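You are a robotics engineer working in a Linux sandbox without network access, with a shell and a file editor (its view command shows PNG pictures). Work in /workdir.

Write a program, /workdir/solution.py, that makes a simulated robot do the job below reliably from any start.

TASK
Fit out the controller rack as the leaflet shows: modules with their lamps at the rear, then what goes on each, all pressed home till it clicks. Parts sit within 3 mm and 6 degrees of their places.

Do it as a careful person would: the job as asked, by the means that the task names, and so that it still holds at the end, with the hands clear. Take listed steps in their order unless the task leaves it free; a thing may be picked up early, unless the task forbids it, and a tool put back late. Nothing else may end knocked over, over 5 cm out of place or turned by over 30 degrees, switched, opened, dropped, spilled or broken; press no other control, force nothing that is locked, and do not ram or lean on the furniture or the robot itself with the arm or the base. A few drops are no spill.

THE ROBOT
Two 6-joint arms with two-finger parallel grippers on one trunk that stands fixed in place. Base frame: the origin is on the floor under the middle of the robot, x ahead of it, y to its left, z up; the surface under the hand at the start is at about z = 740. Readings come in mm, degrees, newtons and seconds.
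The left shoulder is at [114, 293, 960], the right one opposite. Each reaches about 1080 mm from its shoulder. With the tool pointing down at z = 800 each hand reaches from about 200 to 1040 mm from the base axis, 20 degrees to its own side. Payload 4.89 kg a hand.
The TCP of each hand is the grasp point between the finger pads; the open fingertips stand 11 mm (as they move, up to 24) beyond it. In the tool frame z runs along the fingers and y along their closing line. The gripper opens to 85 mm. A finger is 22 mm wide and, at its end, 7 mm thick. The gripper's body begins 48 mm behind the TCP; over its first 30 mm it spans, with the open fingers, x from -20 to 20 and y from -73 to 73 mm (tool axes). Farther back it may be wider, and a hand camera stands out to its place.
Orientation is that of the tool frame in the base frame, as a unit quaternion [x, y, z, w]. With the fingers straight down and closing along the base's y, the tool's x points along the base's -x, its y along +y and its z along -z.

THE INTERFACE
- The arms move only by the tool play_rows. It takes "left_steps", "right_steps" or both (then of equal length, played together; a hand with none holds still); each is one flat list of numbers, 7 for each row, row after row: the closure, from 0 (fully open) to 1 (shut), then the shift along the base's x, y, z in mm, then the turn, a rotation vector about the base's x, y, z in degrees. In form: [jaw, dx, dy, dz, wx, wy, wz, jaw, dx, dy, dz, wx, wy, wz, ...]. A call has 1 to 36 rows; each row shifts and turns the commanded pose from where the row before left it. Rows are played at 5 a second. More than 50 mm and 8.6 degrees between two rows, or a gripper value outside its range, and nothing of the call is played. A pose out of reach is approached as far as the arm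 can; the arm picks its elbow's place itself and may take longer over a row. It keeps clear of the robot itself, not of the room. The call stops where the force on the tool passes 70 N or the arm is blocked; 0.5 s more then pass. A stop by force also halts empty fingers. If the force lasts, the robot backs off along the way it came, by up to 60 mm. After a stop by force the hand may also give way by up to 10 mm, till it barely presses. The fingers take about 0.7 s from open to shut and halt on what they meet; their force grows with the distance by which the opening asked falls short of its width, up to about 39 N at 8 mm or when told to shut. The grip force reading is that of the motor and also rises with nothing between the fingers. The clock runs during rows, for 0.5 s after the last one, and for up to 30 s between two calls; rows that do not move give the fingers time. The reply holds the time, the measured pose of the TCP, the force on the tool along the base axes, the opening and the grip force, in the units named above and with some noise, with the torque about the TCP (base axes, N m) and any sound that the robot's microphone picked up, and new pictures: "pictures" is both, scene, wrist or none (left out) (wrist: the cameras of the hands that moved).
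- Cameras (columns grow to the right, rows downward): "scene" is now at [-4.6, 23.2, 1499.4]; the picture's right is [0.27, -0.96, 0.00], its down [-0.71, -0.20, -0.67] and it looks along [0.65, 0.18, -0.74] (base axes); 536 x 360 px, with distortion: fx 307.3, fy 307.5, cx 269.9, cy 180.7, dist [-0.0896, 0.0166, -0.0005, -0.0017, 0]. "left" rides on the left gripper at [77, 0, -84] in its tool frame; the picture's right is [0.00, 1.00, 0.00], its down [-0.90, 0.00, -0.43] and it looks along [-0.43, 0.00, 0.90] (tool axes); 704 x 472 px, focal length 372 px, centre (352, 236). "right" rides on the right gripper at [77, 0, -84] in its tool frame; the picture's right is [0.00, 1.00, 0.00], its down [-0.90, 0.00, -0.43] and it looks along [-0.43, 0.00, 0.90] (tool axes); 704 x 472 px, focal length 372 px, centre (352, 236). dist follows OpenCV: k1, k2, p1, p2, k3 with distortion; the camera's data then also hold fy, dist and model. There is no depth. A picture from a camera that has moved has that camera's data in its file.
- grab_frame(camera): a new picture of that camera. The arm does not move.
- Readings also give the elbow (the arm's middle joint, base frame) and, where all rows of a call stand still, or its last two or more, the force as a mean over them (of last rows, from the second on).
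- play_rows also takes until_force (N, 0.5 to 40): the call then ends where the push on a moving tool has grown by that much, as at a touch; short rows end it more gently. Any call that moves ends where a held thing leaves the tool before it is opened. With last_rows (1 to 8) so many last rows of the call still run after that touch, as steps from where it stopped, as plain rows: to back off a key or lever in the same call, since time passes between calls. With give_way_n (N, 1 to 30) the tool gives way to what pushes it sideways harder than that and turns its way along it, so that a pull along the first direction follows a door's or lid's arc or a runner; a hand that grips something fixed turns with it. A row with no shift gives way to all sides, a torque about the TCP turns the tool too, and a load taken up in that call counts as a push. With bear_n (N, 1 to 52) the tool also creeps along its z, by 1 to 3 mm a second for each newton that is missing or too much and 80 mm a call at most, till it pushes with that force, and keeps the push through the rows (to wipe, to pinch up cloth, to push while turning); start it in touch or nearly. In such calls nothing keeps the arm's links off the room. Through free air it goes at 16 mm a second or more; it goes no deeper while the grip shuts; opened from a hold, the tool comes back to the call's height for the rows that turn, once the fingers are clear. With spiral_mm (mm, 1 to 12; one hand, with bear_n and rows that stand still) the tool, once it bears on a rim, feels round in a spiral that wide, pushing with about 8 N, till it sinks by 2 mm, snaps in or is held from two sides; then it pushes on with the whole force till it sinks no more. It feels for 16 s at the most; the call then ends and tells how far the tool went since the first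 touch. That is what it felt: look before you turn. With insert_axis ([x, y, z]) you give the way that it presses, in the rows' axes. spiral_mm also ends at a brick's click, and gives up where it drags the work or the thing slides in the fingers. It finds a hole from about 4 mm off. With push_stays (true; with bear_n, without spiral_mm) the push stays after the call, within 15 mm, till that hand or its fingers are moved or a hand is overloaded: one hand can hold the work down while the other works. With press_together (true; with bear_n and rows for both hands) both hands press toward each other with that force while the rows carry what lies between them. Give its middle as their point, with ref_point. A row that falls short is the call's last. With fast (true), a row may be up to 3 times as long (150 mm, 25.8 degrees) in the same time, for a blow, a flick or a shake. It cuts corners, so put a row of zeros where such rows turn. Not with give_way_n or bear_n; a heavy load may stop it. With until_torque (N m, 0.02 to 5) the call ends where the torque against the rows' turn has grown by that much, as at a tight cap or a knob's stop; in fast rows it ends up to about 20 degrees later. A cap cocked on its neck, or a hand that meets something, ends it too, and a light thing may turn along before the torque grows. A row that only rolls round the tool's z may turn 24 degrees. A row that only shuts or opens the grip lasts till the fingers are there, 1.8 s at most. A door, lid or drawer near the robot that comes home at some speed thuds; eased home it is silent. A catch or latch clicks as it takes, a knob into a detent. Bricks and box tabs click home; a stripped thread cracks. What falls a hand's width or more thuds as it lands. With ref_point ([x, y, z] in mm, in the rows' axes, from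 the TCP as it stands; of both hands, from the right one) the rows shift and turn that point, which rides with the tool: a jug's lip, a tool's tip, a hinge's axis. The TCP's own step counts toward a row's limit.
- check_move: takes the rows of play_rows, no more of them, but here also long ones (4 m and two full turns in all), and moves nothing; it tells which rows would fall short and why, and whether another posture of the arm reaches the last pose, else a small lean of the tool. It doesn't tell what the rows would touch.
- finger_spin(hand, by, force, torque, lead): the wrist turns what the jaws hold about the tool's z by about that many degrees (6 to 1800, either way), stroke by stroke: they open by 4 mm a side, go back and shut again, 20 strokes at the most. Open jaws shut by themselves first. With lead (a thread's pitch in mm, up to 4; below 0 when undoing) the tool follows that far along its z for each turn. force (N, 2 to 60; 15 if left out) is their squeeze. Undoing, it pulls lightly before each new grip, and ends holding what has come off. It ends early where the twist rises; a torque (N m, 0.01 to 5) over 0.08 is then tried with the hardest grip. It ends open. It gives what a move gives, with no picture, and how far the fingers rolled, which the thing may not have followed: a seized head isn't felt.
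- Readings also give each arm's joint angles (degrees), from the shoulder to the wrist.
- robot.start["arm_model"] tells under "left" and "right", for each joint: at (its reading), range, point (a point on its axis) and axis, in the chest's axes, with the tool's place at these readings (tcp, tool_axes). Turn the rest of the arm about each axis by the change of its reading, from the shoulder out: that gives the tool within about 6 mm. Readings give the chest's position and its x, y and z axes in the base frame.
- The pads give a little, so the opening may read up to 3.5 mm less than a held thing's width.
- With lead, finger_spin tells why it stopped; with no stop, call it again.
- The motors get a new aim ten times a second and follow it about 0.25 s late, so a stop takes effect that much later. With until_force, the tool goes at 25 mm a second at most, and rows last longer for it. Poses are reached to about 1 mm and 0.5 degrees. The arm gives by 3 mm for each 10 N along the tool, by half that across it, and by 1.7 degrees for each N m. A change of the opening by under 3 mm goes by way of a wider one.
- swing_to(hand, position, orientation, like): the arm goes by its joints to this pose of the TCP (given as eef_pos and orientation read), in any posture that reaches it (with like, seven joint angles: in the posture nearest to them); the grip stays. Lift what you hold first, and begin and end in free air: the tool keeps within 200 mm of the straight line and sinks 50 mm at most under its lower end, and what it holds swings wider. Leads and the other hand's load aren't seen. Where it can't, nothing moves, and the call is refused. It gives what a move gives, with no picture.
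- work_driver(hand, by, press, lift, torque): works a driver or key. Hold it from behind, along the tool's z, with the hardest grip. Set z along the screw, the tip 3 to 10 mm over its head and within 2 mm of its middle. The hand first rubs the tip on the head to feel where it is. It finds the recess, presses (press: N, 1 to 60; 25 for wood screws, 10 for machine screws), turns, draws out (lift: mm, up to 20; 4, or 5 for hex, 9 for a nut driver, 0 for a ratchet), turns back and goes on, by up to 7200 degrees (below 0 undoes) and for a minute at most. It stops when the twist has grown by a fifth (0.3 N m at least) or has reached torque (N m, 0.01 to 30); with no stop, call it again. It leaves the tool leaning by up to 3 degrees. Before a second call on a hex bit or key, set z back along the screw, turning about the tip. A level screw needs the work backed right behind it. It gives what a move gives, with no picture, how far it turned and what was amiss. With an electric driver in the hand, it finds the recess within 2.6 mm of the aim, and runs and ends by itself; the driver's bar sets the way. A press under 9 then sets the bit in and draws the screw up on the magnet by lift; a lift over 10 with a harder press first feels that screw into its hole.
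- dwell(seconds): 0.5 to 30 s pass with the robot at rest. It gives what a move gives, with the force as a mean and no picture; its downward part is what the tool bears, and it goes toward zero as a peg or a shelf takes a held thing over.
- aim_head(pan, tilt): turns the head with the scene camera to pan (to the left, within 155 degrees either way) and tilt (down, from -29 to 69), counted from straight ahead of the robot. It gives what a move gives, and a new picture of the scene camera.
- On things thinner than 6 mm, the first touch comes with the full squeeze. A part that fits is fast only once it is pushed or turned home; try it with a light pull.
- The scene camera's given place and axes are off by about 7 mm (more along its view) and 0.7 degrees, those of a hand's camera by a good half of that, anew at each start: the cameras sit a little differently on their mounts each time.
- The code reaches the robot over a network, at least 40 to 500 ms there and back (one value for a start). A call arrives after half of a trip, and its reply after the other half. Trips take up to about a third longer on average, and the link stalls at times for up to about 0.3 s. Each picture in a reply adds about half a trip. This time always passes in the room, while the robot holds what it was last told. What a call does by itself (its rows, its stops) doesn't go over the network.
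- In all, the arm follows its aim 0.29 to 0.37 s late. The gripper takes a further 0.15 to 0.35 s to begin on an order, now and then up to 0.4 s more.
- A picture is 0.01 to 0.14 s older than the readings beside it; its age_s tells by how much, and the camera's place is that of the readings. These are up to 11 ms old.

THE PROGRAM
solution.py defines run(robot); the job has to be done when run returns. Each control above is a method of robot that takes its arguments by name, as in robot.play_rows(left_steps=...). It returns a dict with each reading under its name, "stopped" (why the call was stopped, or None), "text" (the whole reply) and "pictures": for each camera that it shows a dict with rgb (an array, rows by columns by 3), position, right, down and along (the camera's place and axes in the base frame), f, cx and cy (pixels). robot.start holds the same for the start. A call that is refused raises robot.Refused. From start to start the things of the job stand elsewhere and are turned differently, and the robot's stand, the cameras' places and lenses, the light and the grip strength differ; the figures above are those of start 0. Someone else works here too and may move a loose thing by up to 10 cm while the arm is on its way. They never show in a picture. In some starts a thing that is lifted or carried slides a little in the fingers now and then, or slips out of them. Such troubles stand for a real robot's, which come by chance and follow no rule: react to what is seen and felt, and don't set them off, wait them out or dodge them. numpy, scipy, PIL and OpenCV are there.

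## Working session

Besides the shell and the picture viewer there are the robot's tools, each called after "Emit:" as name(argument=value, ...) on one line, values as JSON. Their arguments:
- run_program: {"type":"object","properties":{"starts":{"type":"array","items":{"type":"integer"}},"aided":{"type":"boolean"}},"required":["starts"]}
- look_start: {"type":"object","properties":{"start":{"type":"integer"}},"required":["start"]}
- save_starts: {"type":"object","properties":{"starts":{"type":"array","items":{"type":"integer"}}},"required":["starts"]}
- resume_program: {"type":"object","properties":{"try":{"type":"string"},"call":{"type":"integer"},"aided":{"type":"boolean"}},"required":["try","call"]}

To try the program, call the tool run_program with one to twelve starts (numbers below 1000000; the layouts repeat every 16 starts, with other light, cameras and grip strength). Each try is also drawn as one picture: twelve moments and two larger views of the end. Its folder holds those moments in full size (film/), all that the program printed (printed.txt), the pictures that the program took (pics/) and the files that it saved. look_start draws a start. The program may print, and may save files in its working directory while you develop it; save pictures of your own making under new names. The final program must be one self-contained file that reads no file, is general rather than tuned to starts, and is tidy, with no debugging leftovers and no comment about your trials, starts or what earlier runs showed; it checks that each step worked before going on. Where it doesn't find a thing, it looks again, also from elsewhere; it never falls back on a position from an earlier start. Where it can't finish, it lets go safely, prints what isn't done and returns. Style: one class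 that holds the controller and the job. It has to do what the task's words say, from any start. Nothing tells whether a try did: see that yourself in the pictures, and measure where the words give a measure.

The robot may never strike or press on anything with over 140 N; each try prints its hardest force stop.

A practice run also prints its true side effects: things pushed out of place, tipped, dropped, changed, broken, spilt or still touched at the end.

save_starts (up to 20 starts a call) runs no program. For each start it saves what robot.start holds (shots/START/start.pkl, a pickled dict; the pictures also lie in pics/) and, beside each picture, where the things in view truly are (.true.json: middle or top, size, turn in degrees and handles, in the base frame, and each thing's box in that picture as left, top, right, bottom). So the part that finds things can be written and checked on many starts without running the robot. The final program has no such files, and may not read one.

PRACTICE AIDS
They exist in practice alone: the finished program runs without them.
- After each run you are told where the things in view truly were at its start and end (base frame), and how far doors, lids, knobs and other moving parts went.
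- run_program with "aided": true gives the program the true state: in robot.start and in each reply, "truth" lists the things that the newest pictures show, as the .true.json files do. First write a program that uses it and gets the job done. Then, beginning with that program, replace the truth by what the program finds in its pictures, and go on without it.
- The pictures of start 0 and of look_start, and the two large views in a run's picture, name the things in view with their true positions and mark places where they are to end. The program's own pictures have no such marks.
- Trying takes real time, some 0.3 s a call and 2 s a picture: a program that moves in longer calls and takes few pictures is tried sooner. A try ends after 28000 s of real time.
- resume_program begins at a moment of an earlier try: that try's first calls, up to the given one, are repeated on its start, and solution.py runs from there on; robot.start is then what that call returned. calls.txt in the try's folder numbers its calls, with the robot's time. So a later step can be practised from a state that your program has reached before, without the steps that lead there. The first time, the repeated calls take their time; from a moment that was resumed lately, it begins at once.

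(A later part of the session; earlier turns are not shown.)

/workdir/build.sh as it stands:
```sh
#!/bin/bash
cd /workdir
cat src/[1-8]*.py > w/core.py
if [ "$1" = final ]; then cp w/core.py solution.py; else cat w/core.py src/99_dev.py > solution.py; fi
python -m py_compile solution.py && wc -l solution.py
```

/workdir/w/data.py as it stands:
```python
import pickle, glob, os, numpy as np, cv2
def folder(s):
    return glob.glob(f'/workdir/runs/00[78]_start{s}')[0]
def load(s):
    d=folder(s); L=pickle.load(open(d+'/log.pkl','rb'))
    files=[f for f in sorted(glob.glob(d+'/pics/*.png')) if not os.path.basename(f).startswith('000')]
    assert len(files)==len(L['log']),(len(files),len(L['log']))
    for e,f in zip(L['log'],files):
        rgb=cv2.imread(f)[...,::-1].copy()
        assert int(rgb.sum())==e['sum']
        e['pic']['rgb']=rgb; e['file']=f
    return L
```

```bash
cd /workdir && cat src/80_act.py src/99_dev.py
```

```text
    # ------------------------------------------------------------------ handling

    def holds(self, plan):
        return -4.5 < self.width(plan.hand) - plan.width < 2.5

    def withdraw(self, opening):
        """Opens the fingers, backs off along them and rises."""
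        self.set_fingers(self.hand, opening)
        self.held = None
        self.move(self.hand, [self.tool(self.hand) @ pose(-APPROACH * Z)])
        self.rise()

    def pick(self, plan):
        """Takes hold of the part and lifts it; False, with the hand empty and clear, if that fails."""
        hand, part = plan.hand, plan.part
        self.use(hand)
        self.set_fingers(hand, plan.opening)
        if not self.travel(hand, part.frame @ plan.grasp @ pose(-APPROACH * Z)):
            return False
        view = self.picture()
        if not self.review([view]):
            return False
        frame, support = snapped(part.boxes, part.frame, [view], self.screens(part), (0.5,) * 6)
        if support < 0.45:
            return False
        tool = self.tool(hand) @ inverse(view.tool) @ frame @ plan.grasp
        if self.move(hand, [tool @ pose(-APPROACH * Z), tool], until_force=7):
            self.set_fingers(hand, 0)
            if self.holds(plan):
                self.held, part.frame, plan.grip = part, None, inverse(plan.grasp)
                return True
        self.withdraw(plan.opening)
        self.lose(part)
        return False

    def check_grip(self, plan):
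        """Measures in a picture how the part sits in the fingers; False if it can't be made out."""
        part, view = plan.part, self.picture()
        pinched = np.arange(3) == plan.axis
        freedom = np.concatenate([np.where(pinched, 0.15, 3), np.where(pinched, 6, 0.25)])
        start, screens = view.tool @ plan.grip, self.screens()
        frame, support = snapped(part.boxes, start, [view], screens, freedom)
        if support < 0.75:
            slides = np.zeros((27, 6))
            slides[:, np.concatenate([~pinched, pinched])] = list(product((-4, 0, 4), (-4, 0, 4), (-9, 0, 9)))
            fits = [snapped(part.boxes, start @ nudged(np.eye(4), slide), [view], screens, freedom) for slide in slides]
            frame, support = max(fits, key=lambda fit: fit[1])
        if support > 0.5:
            plan.grip = inverse(view.tool) @ frame
        plan.seen = inverse(self.tool(plan.hand)) @ view.tool @ plan.grip
        return support > 0.5

    def bring(self, plan, height):
        """Carries the part till it hangs this high over its target; False if it was lost or didn't get there."""
        hand, load = plan.hand, placed(plan.part.boxes, plan.grip)
        arrived = self.move(hand, [pose(22 * Z) @ self.tool(hand)]) and self.holds(plan)
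        arrived = arrived and self.travel(hand, pose(height * Z) @ plan.target @ inverse(plan.grip), load)
        return arrived and self.holds(plan)

    def lower(self, plan, height):
        """Lines the part up and brings it down to this height over its target."""
        hand, goal = plan.hand, pose(height * Z) @ plan.target @ inverse(plan.seen)
        over = pose(max(self.tool(hand)[2, 3] - goal[2, 3], 0) * Z) @ goal
        arrived = self.move(hand, [over]) and self.move(hand, [goal], until_force=6)
        for _ in range(2):
            miss = difference(self.tool(hand), goal)
            if arrived and (length(miss[:2]) > 0.35 or length(miss[3:]) > 0.4):
                arrived = self.move(hand, [goal])
        return arrived and self.holds(plan)

    def push(self, distance, force):
        """Presses down till the force is reached; True if a click was heard."""
        self.heard = ""
        self.play(self.hand, [[0, 0, -1.5, 0, 0, 0]] * int(distance / 1.5 + 1), until_force=force)
        return "snap" in self.heard or "click" in self.heard

    def ease(self):
        """Lifts the tool by as much as the arm gives under its push."""
        self.play(self.hand, [[0, 0, max(self.reply[f"{self.hand}_force"][2] - 2, 0) * 0.33, 0, 0, 0], np.zeros(6)])

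    def insert(self, plan):
        """Presses the held part into its seat; True if it clicked home."""
        hand, depth = plan.hand, SLOT_DEPTH if plan.part.is_module else SOCKET_DEPTH
        for attempt in range(4):
            if not (self.check_grip(plan) or attempt) or not self.lower(plan, depth + 2.5):
                if not self.holds(plan):
                    return False
            elif self.press_in(plan, depth, feel=attempt > 0):
                return True
            if not self.holds(plan):
                return False
            self.move(hand, [pose((depth + 20 - self.above_target(plan)) * Z) @ self.tool(hand)])
        return False

    def above_target(self, plan):
        return (self.tool(plan.hand) @ plan.seen)[2, 3] - plan.target[2, 3]

    def press_in(self, plan, depth, feel):
        if feel:
            self.heard = ""
            self.play(plan.hand, np.zeros((6, 6)), bear_n=26, spiral_mm=4, insert_axis=[0, 0, -1])
            if "snap" in self.heard:
                return True
        elif self.push(depth + 14, 24):
            return True
        return self.holds(plan) and self.above_target(plan) < depth - 3 and self.push(8, 16)

    def set_down(self, plan):
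        """Stands the held part on the bench."""
        self.check_grip(plan)
        if self.lower(plan, 2.5):
            self.push(7, 3)
        return self.holds(plan) and self.above_target(plan) < 3

    def transfer(self, plan):
        """Takes a part to the plan's target, and notes where it is afterward or that it has to be looked for."""
        hand, part = plan.hand, plan.part
        if not self.pick(plan):
            return
        hover = (SLOT_DEPTH + 64 if part.is_module else SOCKET_DEPTH + 24) if plan.home else 20
        done = self.bring(plan, hover) and (self.insert(plan) if plan.home else self.set_down(plan))
        if done:
            self.ease()
            part.frame, part.seated = plan.target, plan.home
            self.withdraw(plan.release)
            return
        if self.holds(plan):
            self.put_away(plan)
        self.held = None
        self.lose(part, self.tool(hand)[:3, 3])
        self.rise()

    def put_away(self, plan):
        """Stands a part that couldn't be delivered on a free spot, or failing that on whatever lies under it."""
        hand, part = plan.hand, plan.part
        for spot in self.free_spots(part):
            frame = self.tool(hand) @ plan.grip
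            plan.target = pose(spot + np.abs(frame[2, :3]) @ part.half * Z, frame[:3, :3])
            if not self.holds(plan) or self.bring(plan, 15):
                break
        if self.holds(plan):
            self.play(hand, [[0, 0, -5, 0, 0, 0]] * 36, until_force=3)
            self.withdraw(min(plan.width + 12, FULL_OPENING))

    # ------------------------------------------------------------------ the job

    def fit_out(self, part):
        """Gets one part into its seat, by way of the bench where it has to be turned or handed over."""
        for _ in range(14):
            if any(not other.given_up for other in self.missing()):
                self.survey()
            if part.seated or part.frame is None:
                return
            if self.examine(part):
                plan = self.plan(part)
                if plan is None:
                    return
                if plan.part is part or self.examine(plan.part):
                    self.transfer(plan)

    def work(self):
        if self.find_rack() and any([self.calibrate_hand("right"), self.calibrate_hand("left")]):
            self.survey(first=True)
            for part in self.parts:
                self.fit_out(part)
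            self.use("left")
            self.rise()
            self.travel("left", self.parking("left"))
        for part in self.parts:
            if not part.seated:
                print(f"Not done: the {part.name} is not in its place.")


def run(robot):
    Job(robot).work()


# ---------------- development only
import pickle, time, traceback
class Proxy:
    def __init__(self, robot):
        self._r, self.start, self.Refused = robot, robot.start, robot.Refused
        self.log, self.truth, self.clock = [], robot.start.get('truth', []), 0.0
        self.pics = 0
    def __getattr__(self, name):
        def call(**kw):
            r = getattr(self._r, name)(**kw)
            keep = {k: v for k, v in r.items() if k != 'pictures'}
            keep['pictures'] = {c: dict({k: v for k, v in p.items() if k != 'rgb'}, sum=int(p['rgb'].sum())) for c, p in r.get('pictures', {}).items()}
            self.log.append((name, kw, keep)); self.pics += len(keep['pictures'])
            if r.get('pictures'): self.truth = r.get('truth', [])
            self.clock = r.get('clock', self.clock)
            heard = [l for l in r['text'].splitlines() if l.startswith('heard')]
            if r.get('stopped') or heard:
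                h = 'left' if 'left_steps' in kw else 'right'
                say('   !', {k: v for k, v in kw.items() if 'steps' not in k}, (r.get('stopped') or '')[:70], heard, r.get(h + '_eef_pos'), r.get(h + '_force'), r.get(h + '_grip_width'))
            return r
        return call
LINES = []
def say(*a):
    LINES.append('%6.1f c%d p%d ' % (PROXY.clock, len(PROXY.log), PROXY.pics) + ' '.join(map(str, a)))
    if LOUD: print(LINES[-1], flush=True)
LOUD = False
def rr(a, n=1): return np.round(a, n).tolist()
def yaw_of(F): return np.degrees(np.arctan2(F[1, 0], F[0, 0]))
def where(p, F):
    if F is None: return p.name + ' none'
    c = F[:3, 3] + (3 * F[:3, 2] if p.is_module else 0)
    out = '%s %s yaw %.0f tilt %.0f' % (p.name, rr(c, 0), yaw_of(F), angle_to(F[:3, 2], Z))
    T = [t for t in PROXY.truth if t['name'] == p.name]
    if T:
        t = min(T, key=lambda t: length(c - t['centre'])); dy = wrapped(yaw_of(F) - t['yaw'])
        out += ' | err %s dyaw %.1f true tilt %s' % (rr(c - t['centre']), dy if p.is_module else wrapped(2 * dy) / 2, t['tilt'])
    return out
def trace(name, after):
    inner = getattr(Job, name)
    def outer(self, *a, **k):
        t = time.process_time(); r = inner(self, *a, **k); after(self, r, time.process_time() - t, *a, **k); return r
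    setattr(Job, name, outer)
def show_plan(p):
    if p is None: return 'NONE'
    return '%s %s %s cost %.1f w %.0f open %.0f rel %.0f askew %.0f tilt %.0f/%.0f at %s target %s' % (p.part.name, p.hand, 'HOME' if p.home else 'bench', p.cost, p.width, p.opening, p.release,
        angle_to(p.grasp[:3, 2], -Z), angle_to((p.part.frame @ p.grasp)[:3, 2], -Z), angle_to((p.target @ p.grasp)[:3, 2], -Z), rr(p.grasp[:3, 3] + tip_reach(p.width) * p.grasp[:3, 2], 0), rr(p.target[:3, 3], 0))
trace('calibrate', lambda j, r, t, h, s: say('calib', h, r, len(s), rr(j.rack[:3, 3]), '%.2f' % yaw_of(j.rack), rr(j.mounts[h])))
trace('adopt', lambda j, r, t, p, f: say('  fit', where(p, f.frame), 'q %.2f ev %.2f' % (f.quality, f.evidence)))
trace('survey', lambda j, r, t, **k: say('surveyed t %.0f' % t, [p.name for p in j.missing()]))
trace('lose', lambda j, r, t, p, *a: say('LOST', p.name, rr(j.trouble, 0)))
trace('plan', lambda j, r, t, p: say('plan t %.1f' % t, show_plan(r)))
trace('pick', lambda j, r, t, p: say('  pick', r, 'w %.1f' % j.width(p.hand)))
trace('check_grip', lambda j, r, t, p: say('  grip', r, rr(difference(inverse(p.grasp), p.grip)), where(p.part, j.tool(p.hand) @ p.seen)))
trace('lower', lambda j, r, t, p, h: say('  lower', r, rr(difference(pose(h * Z) @ p.target, j.tool(p.hand) @ p.seen), 2)))
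trace('press_in', lambda j, r, t, p, *a, **k: say('  press', r, k, 'above %.1f' % j.above_target(p)))
trace('travel', lambda j, r, t, h, g, *a, **k: r or say('  TRAVEL FAILED', h, rr(g[:3, 3], 0), rr(difference(j.tool(h), g))))
trace('look_at', lambda j, r, t, *a, **k: r or say('  NO VIEW', a))
trace('transfer', lambda j, r, t, p: say('transfer', p.part.name, 'SEATED' if p.part.seated else 'not seated'))
core_run = run
def run(robot):
    global PROXY
    PROXY = Proxy(robot)
    try:
        core_run(PROXY)
    except Exception:
        say(traceback.format_exc()); print(LINES[-1][-600:])
    finally:
        open('trace.txt', 'w').write('\n'.join(LINES) + '\n')
        start = {k: v for k, v in robot.start.items()}
        pickle.dump(dict(start=start, log=PROXY.log), open('log.pkl', 'wb'))
    print('cpu %.0f pics %d' % (time.process_time(), PROXY.pics))
```

View /workdir/start0/pics/000_scene.png

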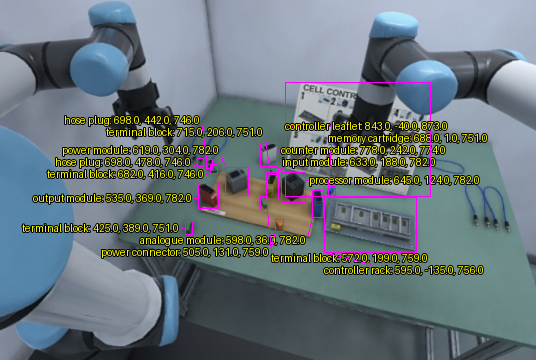

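```bash
cd /workdir && ./build.sh && ls runs | tail -3 && cat w/t9.py && cat w/off.py && cat w/sub.py
```

```text
1397 solution.py
008_start6
008_start8
008_start9
from off import *
def show_plan(p):
    if p is None: return 'NONE'
    return '%s %s %s c%.1f w%.0f o%.0f r%.0f ask%.0f tilt %.0f/%.0f tip %s' % (p.part.name[:8], p.hand[0], 'HOME' if p.home else 'bench', p.cost, p.width, p.opening, p.release,
        angle_to(p.grasp[:3, 2], -Z), angle_to((p.part.frame @ p.grasp)[:3, 2], -Z), angle_to((p.target @ p.grasp)[:3, 2], -Z), (p.grasp[:3, 3] + tip_reach(p.width) * p.grasp[:3, 2]).round(0)+0)
for s in map(int,sys.argv[1:]):
    st=pickle.load(open(f'/workdir/shots/{s}/start.pkl','rb')); j=Job(Record(start=st)); j.heading=0.; j.hand='left'
    S=pickle.load(open(f'/tmp/state{s}.pkl','rb'))
    for p,F in zip(j.parts,S.pop('frames')):
        p.frame=F; p.oriented=True
        if F is not None and not p.is_module and s!=7 and 'cart' in p.name or (F is not None and F[2,2]<-.9): V=F@p.alike; p.frame=V[V[:,2,2].argmax()]
    j.__dict__.update(S); out=[]; t=time.time(); n=0
    for p in j.parts:
        for k in range(4):
            if p.frame is None or p.seated: break
            pl=j.plan(p); n+=1
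            if pl is None or not pl.home or pl.cost>5.5 or pl.hand=='right': out.append(('' if pl and pl.part is p else 'for %s: '%p.name)+show_plan(pl))
            if pl is None: break
            pl.part.frame=pl.target; pl.part.seated=pl.home; j.hand=pl.hand
    print(s,'t %.0f n %d'%(time.time()-t,n),*['\n    '+o for o in out],flush=True)
import sys,time; sys.path.insert(0,'/workdir/w')
exec(compile(open('/workdir/w/core.py').read(),'/workdir/w/core.py','exec'))
from data import *
from mont import mont
def setup(s):
    L=load(s); st=pickle.load(open(f'/workdir/shots/{s}/start.pkl','rb')); j=Job(Record(start=st))
    V=[j.view_of(e['h'],e['pic']) for e in L['log']]
    for h in ('right','left'):
        sg=[(v,rack_in(v,740)) for v,e in zip(V,L['log']) if e['h']==h]
        j.calibrate(h,[x for x in sg if x[1]])
    j.heading=0.
    for v,e in zip(V,L['log']): j.mounted(v); v.tag=e['tag']
    return L,j,V,st
def yaw(F): return np.degrees(np.arctan2(F[1,0],F[0,0]))
def draw(v,boxes,col=(255,255,255),im=None):
    im=np.clip(v.rgb,0,255).astype(np.uint8) if im is None else im
    for F,h in boxes:
        uv=np.clip(project(v,apply(F,CORNERS*h)),-3000,3000)
        for a,b in EDGES: cv2.line(im,tuple((uv[a]*16).astype(int)),tuple((uv[b]*16).astype(int)),col,1,cv2.LINE_AA,4)
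    return im
def compare(p,T):
    c=p.frame[:3,3]+(3*p.frame[:3,2] if p.is_module else 0)
    t=min([t for t in T if t['name']==p.name],key=lambda t:length(c-t['centre']))
    dy=wrapped(yaw(p.frame)-t['yaw']); dy=dy if p.is_module else wrapped(2*dy)/2
    return c-t['centre'],dy,angle_to(p.frame[:3,2],Z),t['tilt']
def sub(f,*pairs):
    s=open('/workdir/src/'+f).read()
    for a,b in pairs:
        assert a in s,(f,a)
        s=s.replace(a,b)
    open('/workdir/src/'+f,'w').write(s)
```

Emit:
run_program(starts=[0,2,3], aided=true)

```text
start 0: the program ran to its end; ended at 3155 s after 1341 calls; force stops 0; side effects: none; picture: runs/009_start0/film.png
truly, at the start (base frame, mm): power module middle [619.0, 304.0, 782.0], turned -132.0 degrees; processor module middle [645.0, 124.0, 782.0], turned 144.0 degrees; input module middle [633.0, 188.0, 782.0], turned -90.0 degrees; output module middle [535.0, 369.0, 782.0], turned -21.0 degrees; analogue module middle [598.0, 36.0, 782.0], turned 108.0 degrees; counter module middle [778.0, 242.0, 774.0], turned 47.0 degrees; power connector middle [505.0, 131.0, 759.0], turned -47.0 degrees; memory cartridge middle [688.0, 1.0, 751.0], turned 148.0 degrees; terminal block middle [682.0, 416.0, 746.0], turned 88.0 degrees; terminal block middle [572.0, 199.0, 759.0], turned -54.0 degrees; terminal block middle [715.0, 206.0, 751.0], turned -42.0 degrees; terminal block middle [425.0, 389.0, 751.0], turned 104.0 degrees; controller rack middle [595.0, -135.0, 756.0], turned -90.0 degrees; controller leaflet middle [843.0, -40.0, 873.0], turned -91.0 degrees; hose plug middle [698.0, 442.0, 746.0], turned 90.0 degrees; hose plug middle [698.0, 478.0, 746.0], turned -90.0 degrees
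truly, at the end (base frame, mm): power module middle [619.0, 304.0, 782.0], turned -132.0 degrees; processor module middle [595.0, -101.0, 799.0], turned -90.0 degrees; input module middle [595.0, -147.0, 798.0], turned -90.0 degrees; output module middle [595.0, -176.0, 798.0], turned -90.0 degrees; analogue module middle [595.0, -204.0, 798.0], turned -90.0 degrees; counter module middle [595.0, -234.0, 798.0], turned -90.0 degrees; power connector middle [432.0, -42.0, 751.0], turned -90.0 degrees; memory cartridge middle [590.0, -99.0, 838.0], turned 90.0 degrees; terminal block middle [590.0, -204.0, 837.0], turned 90.0 degrees; terminal block middle [590.0, -235.0, 837.0], turned -90.0 degrees; terminal block middle [590.0, -147.0, 837.0], turned 91.0 degrees; terminal block middle [590.0, -176.0, 837.0], turned -90.0 degrees
Not done: the power module is not in its place.
Not done: the power connector is not in its place.
cpu 392 pics 312

start 2: the program ran to its end; ended at 1958 s after 803 calls; force stops 0; side effects: none; picture: runs/009_start2/film.png
truly, at the start (base frame, mm): power module middle [866.0, 359.0, 774.0], turned 146.0 degrees; processor module middle [733.0, 121.0, 782.0], turned -90.0 degrees; input module middle [774.0, 195.0, 782.0], turned -105.0 degrees; output module middle [660.0, 447.0, 751.0], turned 96.0 degrees; analogue module middle [733.0, 54.0, 782.0], turned -90.0 degrees; counter module middle [916.0, 271.0, 774.0], turned 107.0 degrees; power connector middle [656.0, 513.0, 751.0], turned -127.0 degrees; terminal block middle [556.0, -7.0, 751.0], turned -100.0 degrees; terminal block middle [521.0, 287.0, 751.0], turned -40.0 degrees; terminal block middle [577.0, 162.0, 751.0], turned 24.0 degrees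; terminal block middle [622.0, 186.0, 759.0], turned 85.0 degrees; controller rack middle [695.0, -135.0, 756.0], turned -90.0 degrees; module board middle [685.0, 210.0, 744.0], turned -90.0 degrees; controller leaflet middle [944.0, -13.0, 873.0], turned -91.0 degrees
truly, at the end (base frame, mm): power module middle [695.0, -48.0, 798.0], turned -90.0 degrees; processor module middle [695.0, -101.0, 800.0], turned -90.0 degrees; input module middle [695.0, -142.0, 800.0], turned -90.0 degrees; output module middle [694.0, -169.0, 802.0], turned -90.0 degrees; analogue module middle [501.0, -227.0, 751.0], turned -157.0 degrees; counter module middle [695.0, -234.0, 798.0], turned -90.0 degrees; power connector middle [690.0, -48.0, 837.0], turned -90.0 degrees; memory cartridge middle [782.0, 58.0, 751.0], turned -89.0 degrees; terminal block middle [690.0, -235.0, 837.0], turned -90.0 degrees; terminal block middle [539.0, -214.0, 751.0], turned -62.0 degrees; terminal block middle [688.0, -161.0, 841.0], turned 90.0 degrees; terminal block middle [690.0, -137.0, 838.0], turned -90.0 degrees
Not done: the memory cartridge is not in its place.
cpu 215 pics 178

start 3: the program ran to its end; ended at 2040 s after 849 calls; force stops 0; side effects: none; picture: runs/009_start3/film.png
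truly, at the start (base frame, mm): power module middle [651.0, 414.0, 782.0], turned -89.0 degrees; processor module middle [674.0, 132.0, 782.0], turned 94.0 degrees; input module middle [661.0, 243.0, 782.0], turned 75.0 degrees; output module middle [555.0, 500.0, 774.0], turned -101.0 degrees; analogue module middle [589.0, 110.0, 782.0], turned -19.0 degrees; counter module middle [633.0, 290.0, 782.0], turned -90.0 degrees; power connector middle [498.0, 181.0, 759.0], turned -168.0 degrees; memory cartridge middle [565.0, 336.0, 759.0], turned 1.0 degrees; terminal block middle [468.0, 251.0, 751.0], turned 9.0 degrees; terminal block middle [696.0, 204.0, 746.0], turned -88.0 degrees; terminal block middle [483.0, 112.0, 756.0], turned -101.0 degrees; terminal block middle [544.0, 402.0, 759.0], turned 2.0 degrees; controller rack middle [595.0, -85.0, 756.0], turned -90.0 degrees; module board middle [585.0, 260.0, 744.0], turned -90.0 degrees; hose plug middle [698.0, 492.0, 746.0], turned 90.0 degrees; controller leaflet middle [834.0, 23.0, 873.0], turned -91.0 degrees
truly, at the end (base frame, mm): power module middle [595.0, 2.0, 798.0], turned -90.0 degrees; processor module middle [433.0, 11.0, 774.0], turned -92.0 degrees; input module middle [591.0, -101.0, 802.0], turned -90.0 degrees; output module middle [595.0, -126.0, 798.0], turned -90.0 degrees; analogue module middle [595.0, -154.0, 798.0], turned -90.0 degrees; counter module middle [595.0, -183.0, 798.0], turned -89.0 degrees; power connector middle [590.0, 2.0, 837.0], turned -90.0 degrees; memory cartridge middle [593.0, -52.0, 775.0], turned -89.0 degrees; terminal block middle [590.0, -154.0, 837.0], turned 90.0 degrees; terminal block middle [580.0, -106.0, 840.0], turned -90.0 degrees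; terminal block middle [590.0, -126.0, 837.0], turned -90.0 degrees; terminal block middle [590.0, -183.0, 837.0], turned 90.0 degrees
Not done: the processor module is not in its place.
Not done: the memory cartridge is not in its place.
cpu 218 pics 222
```

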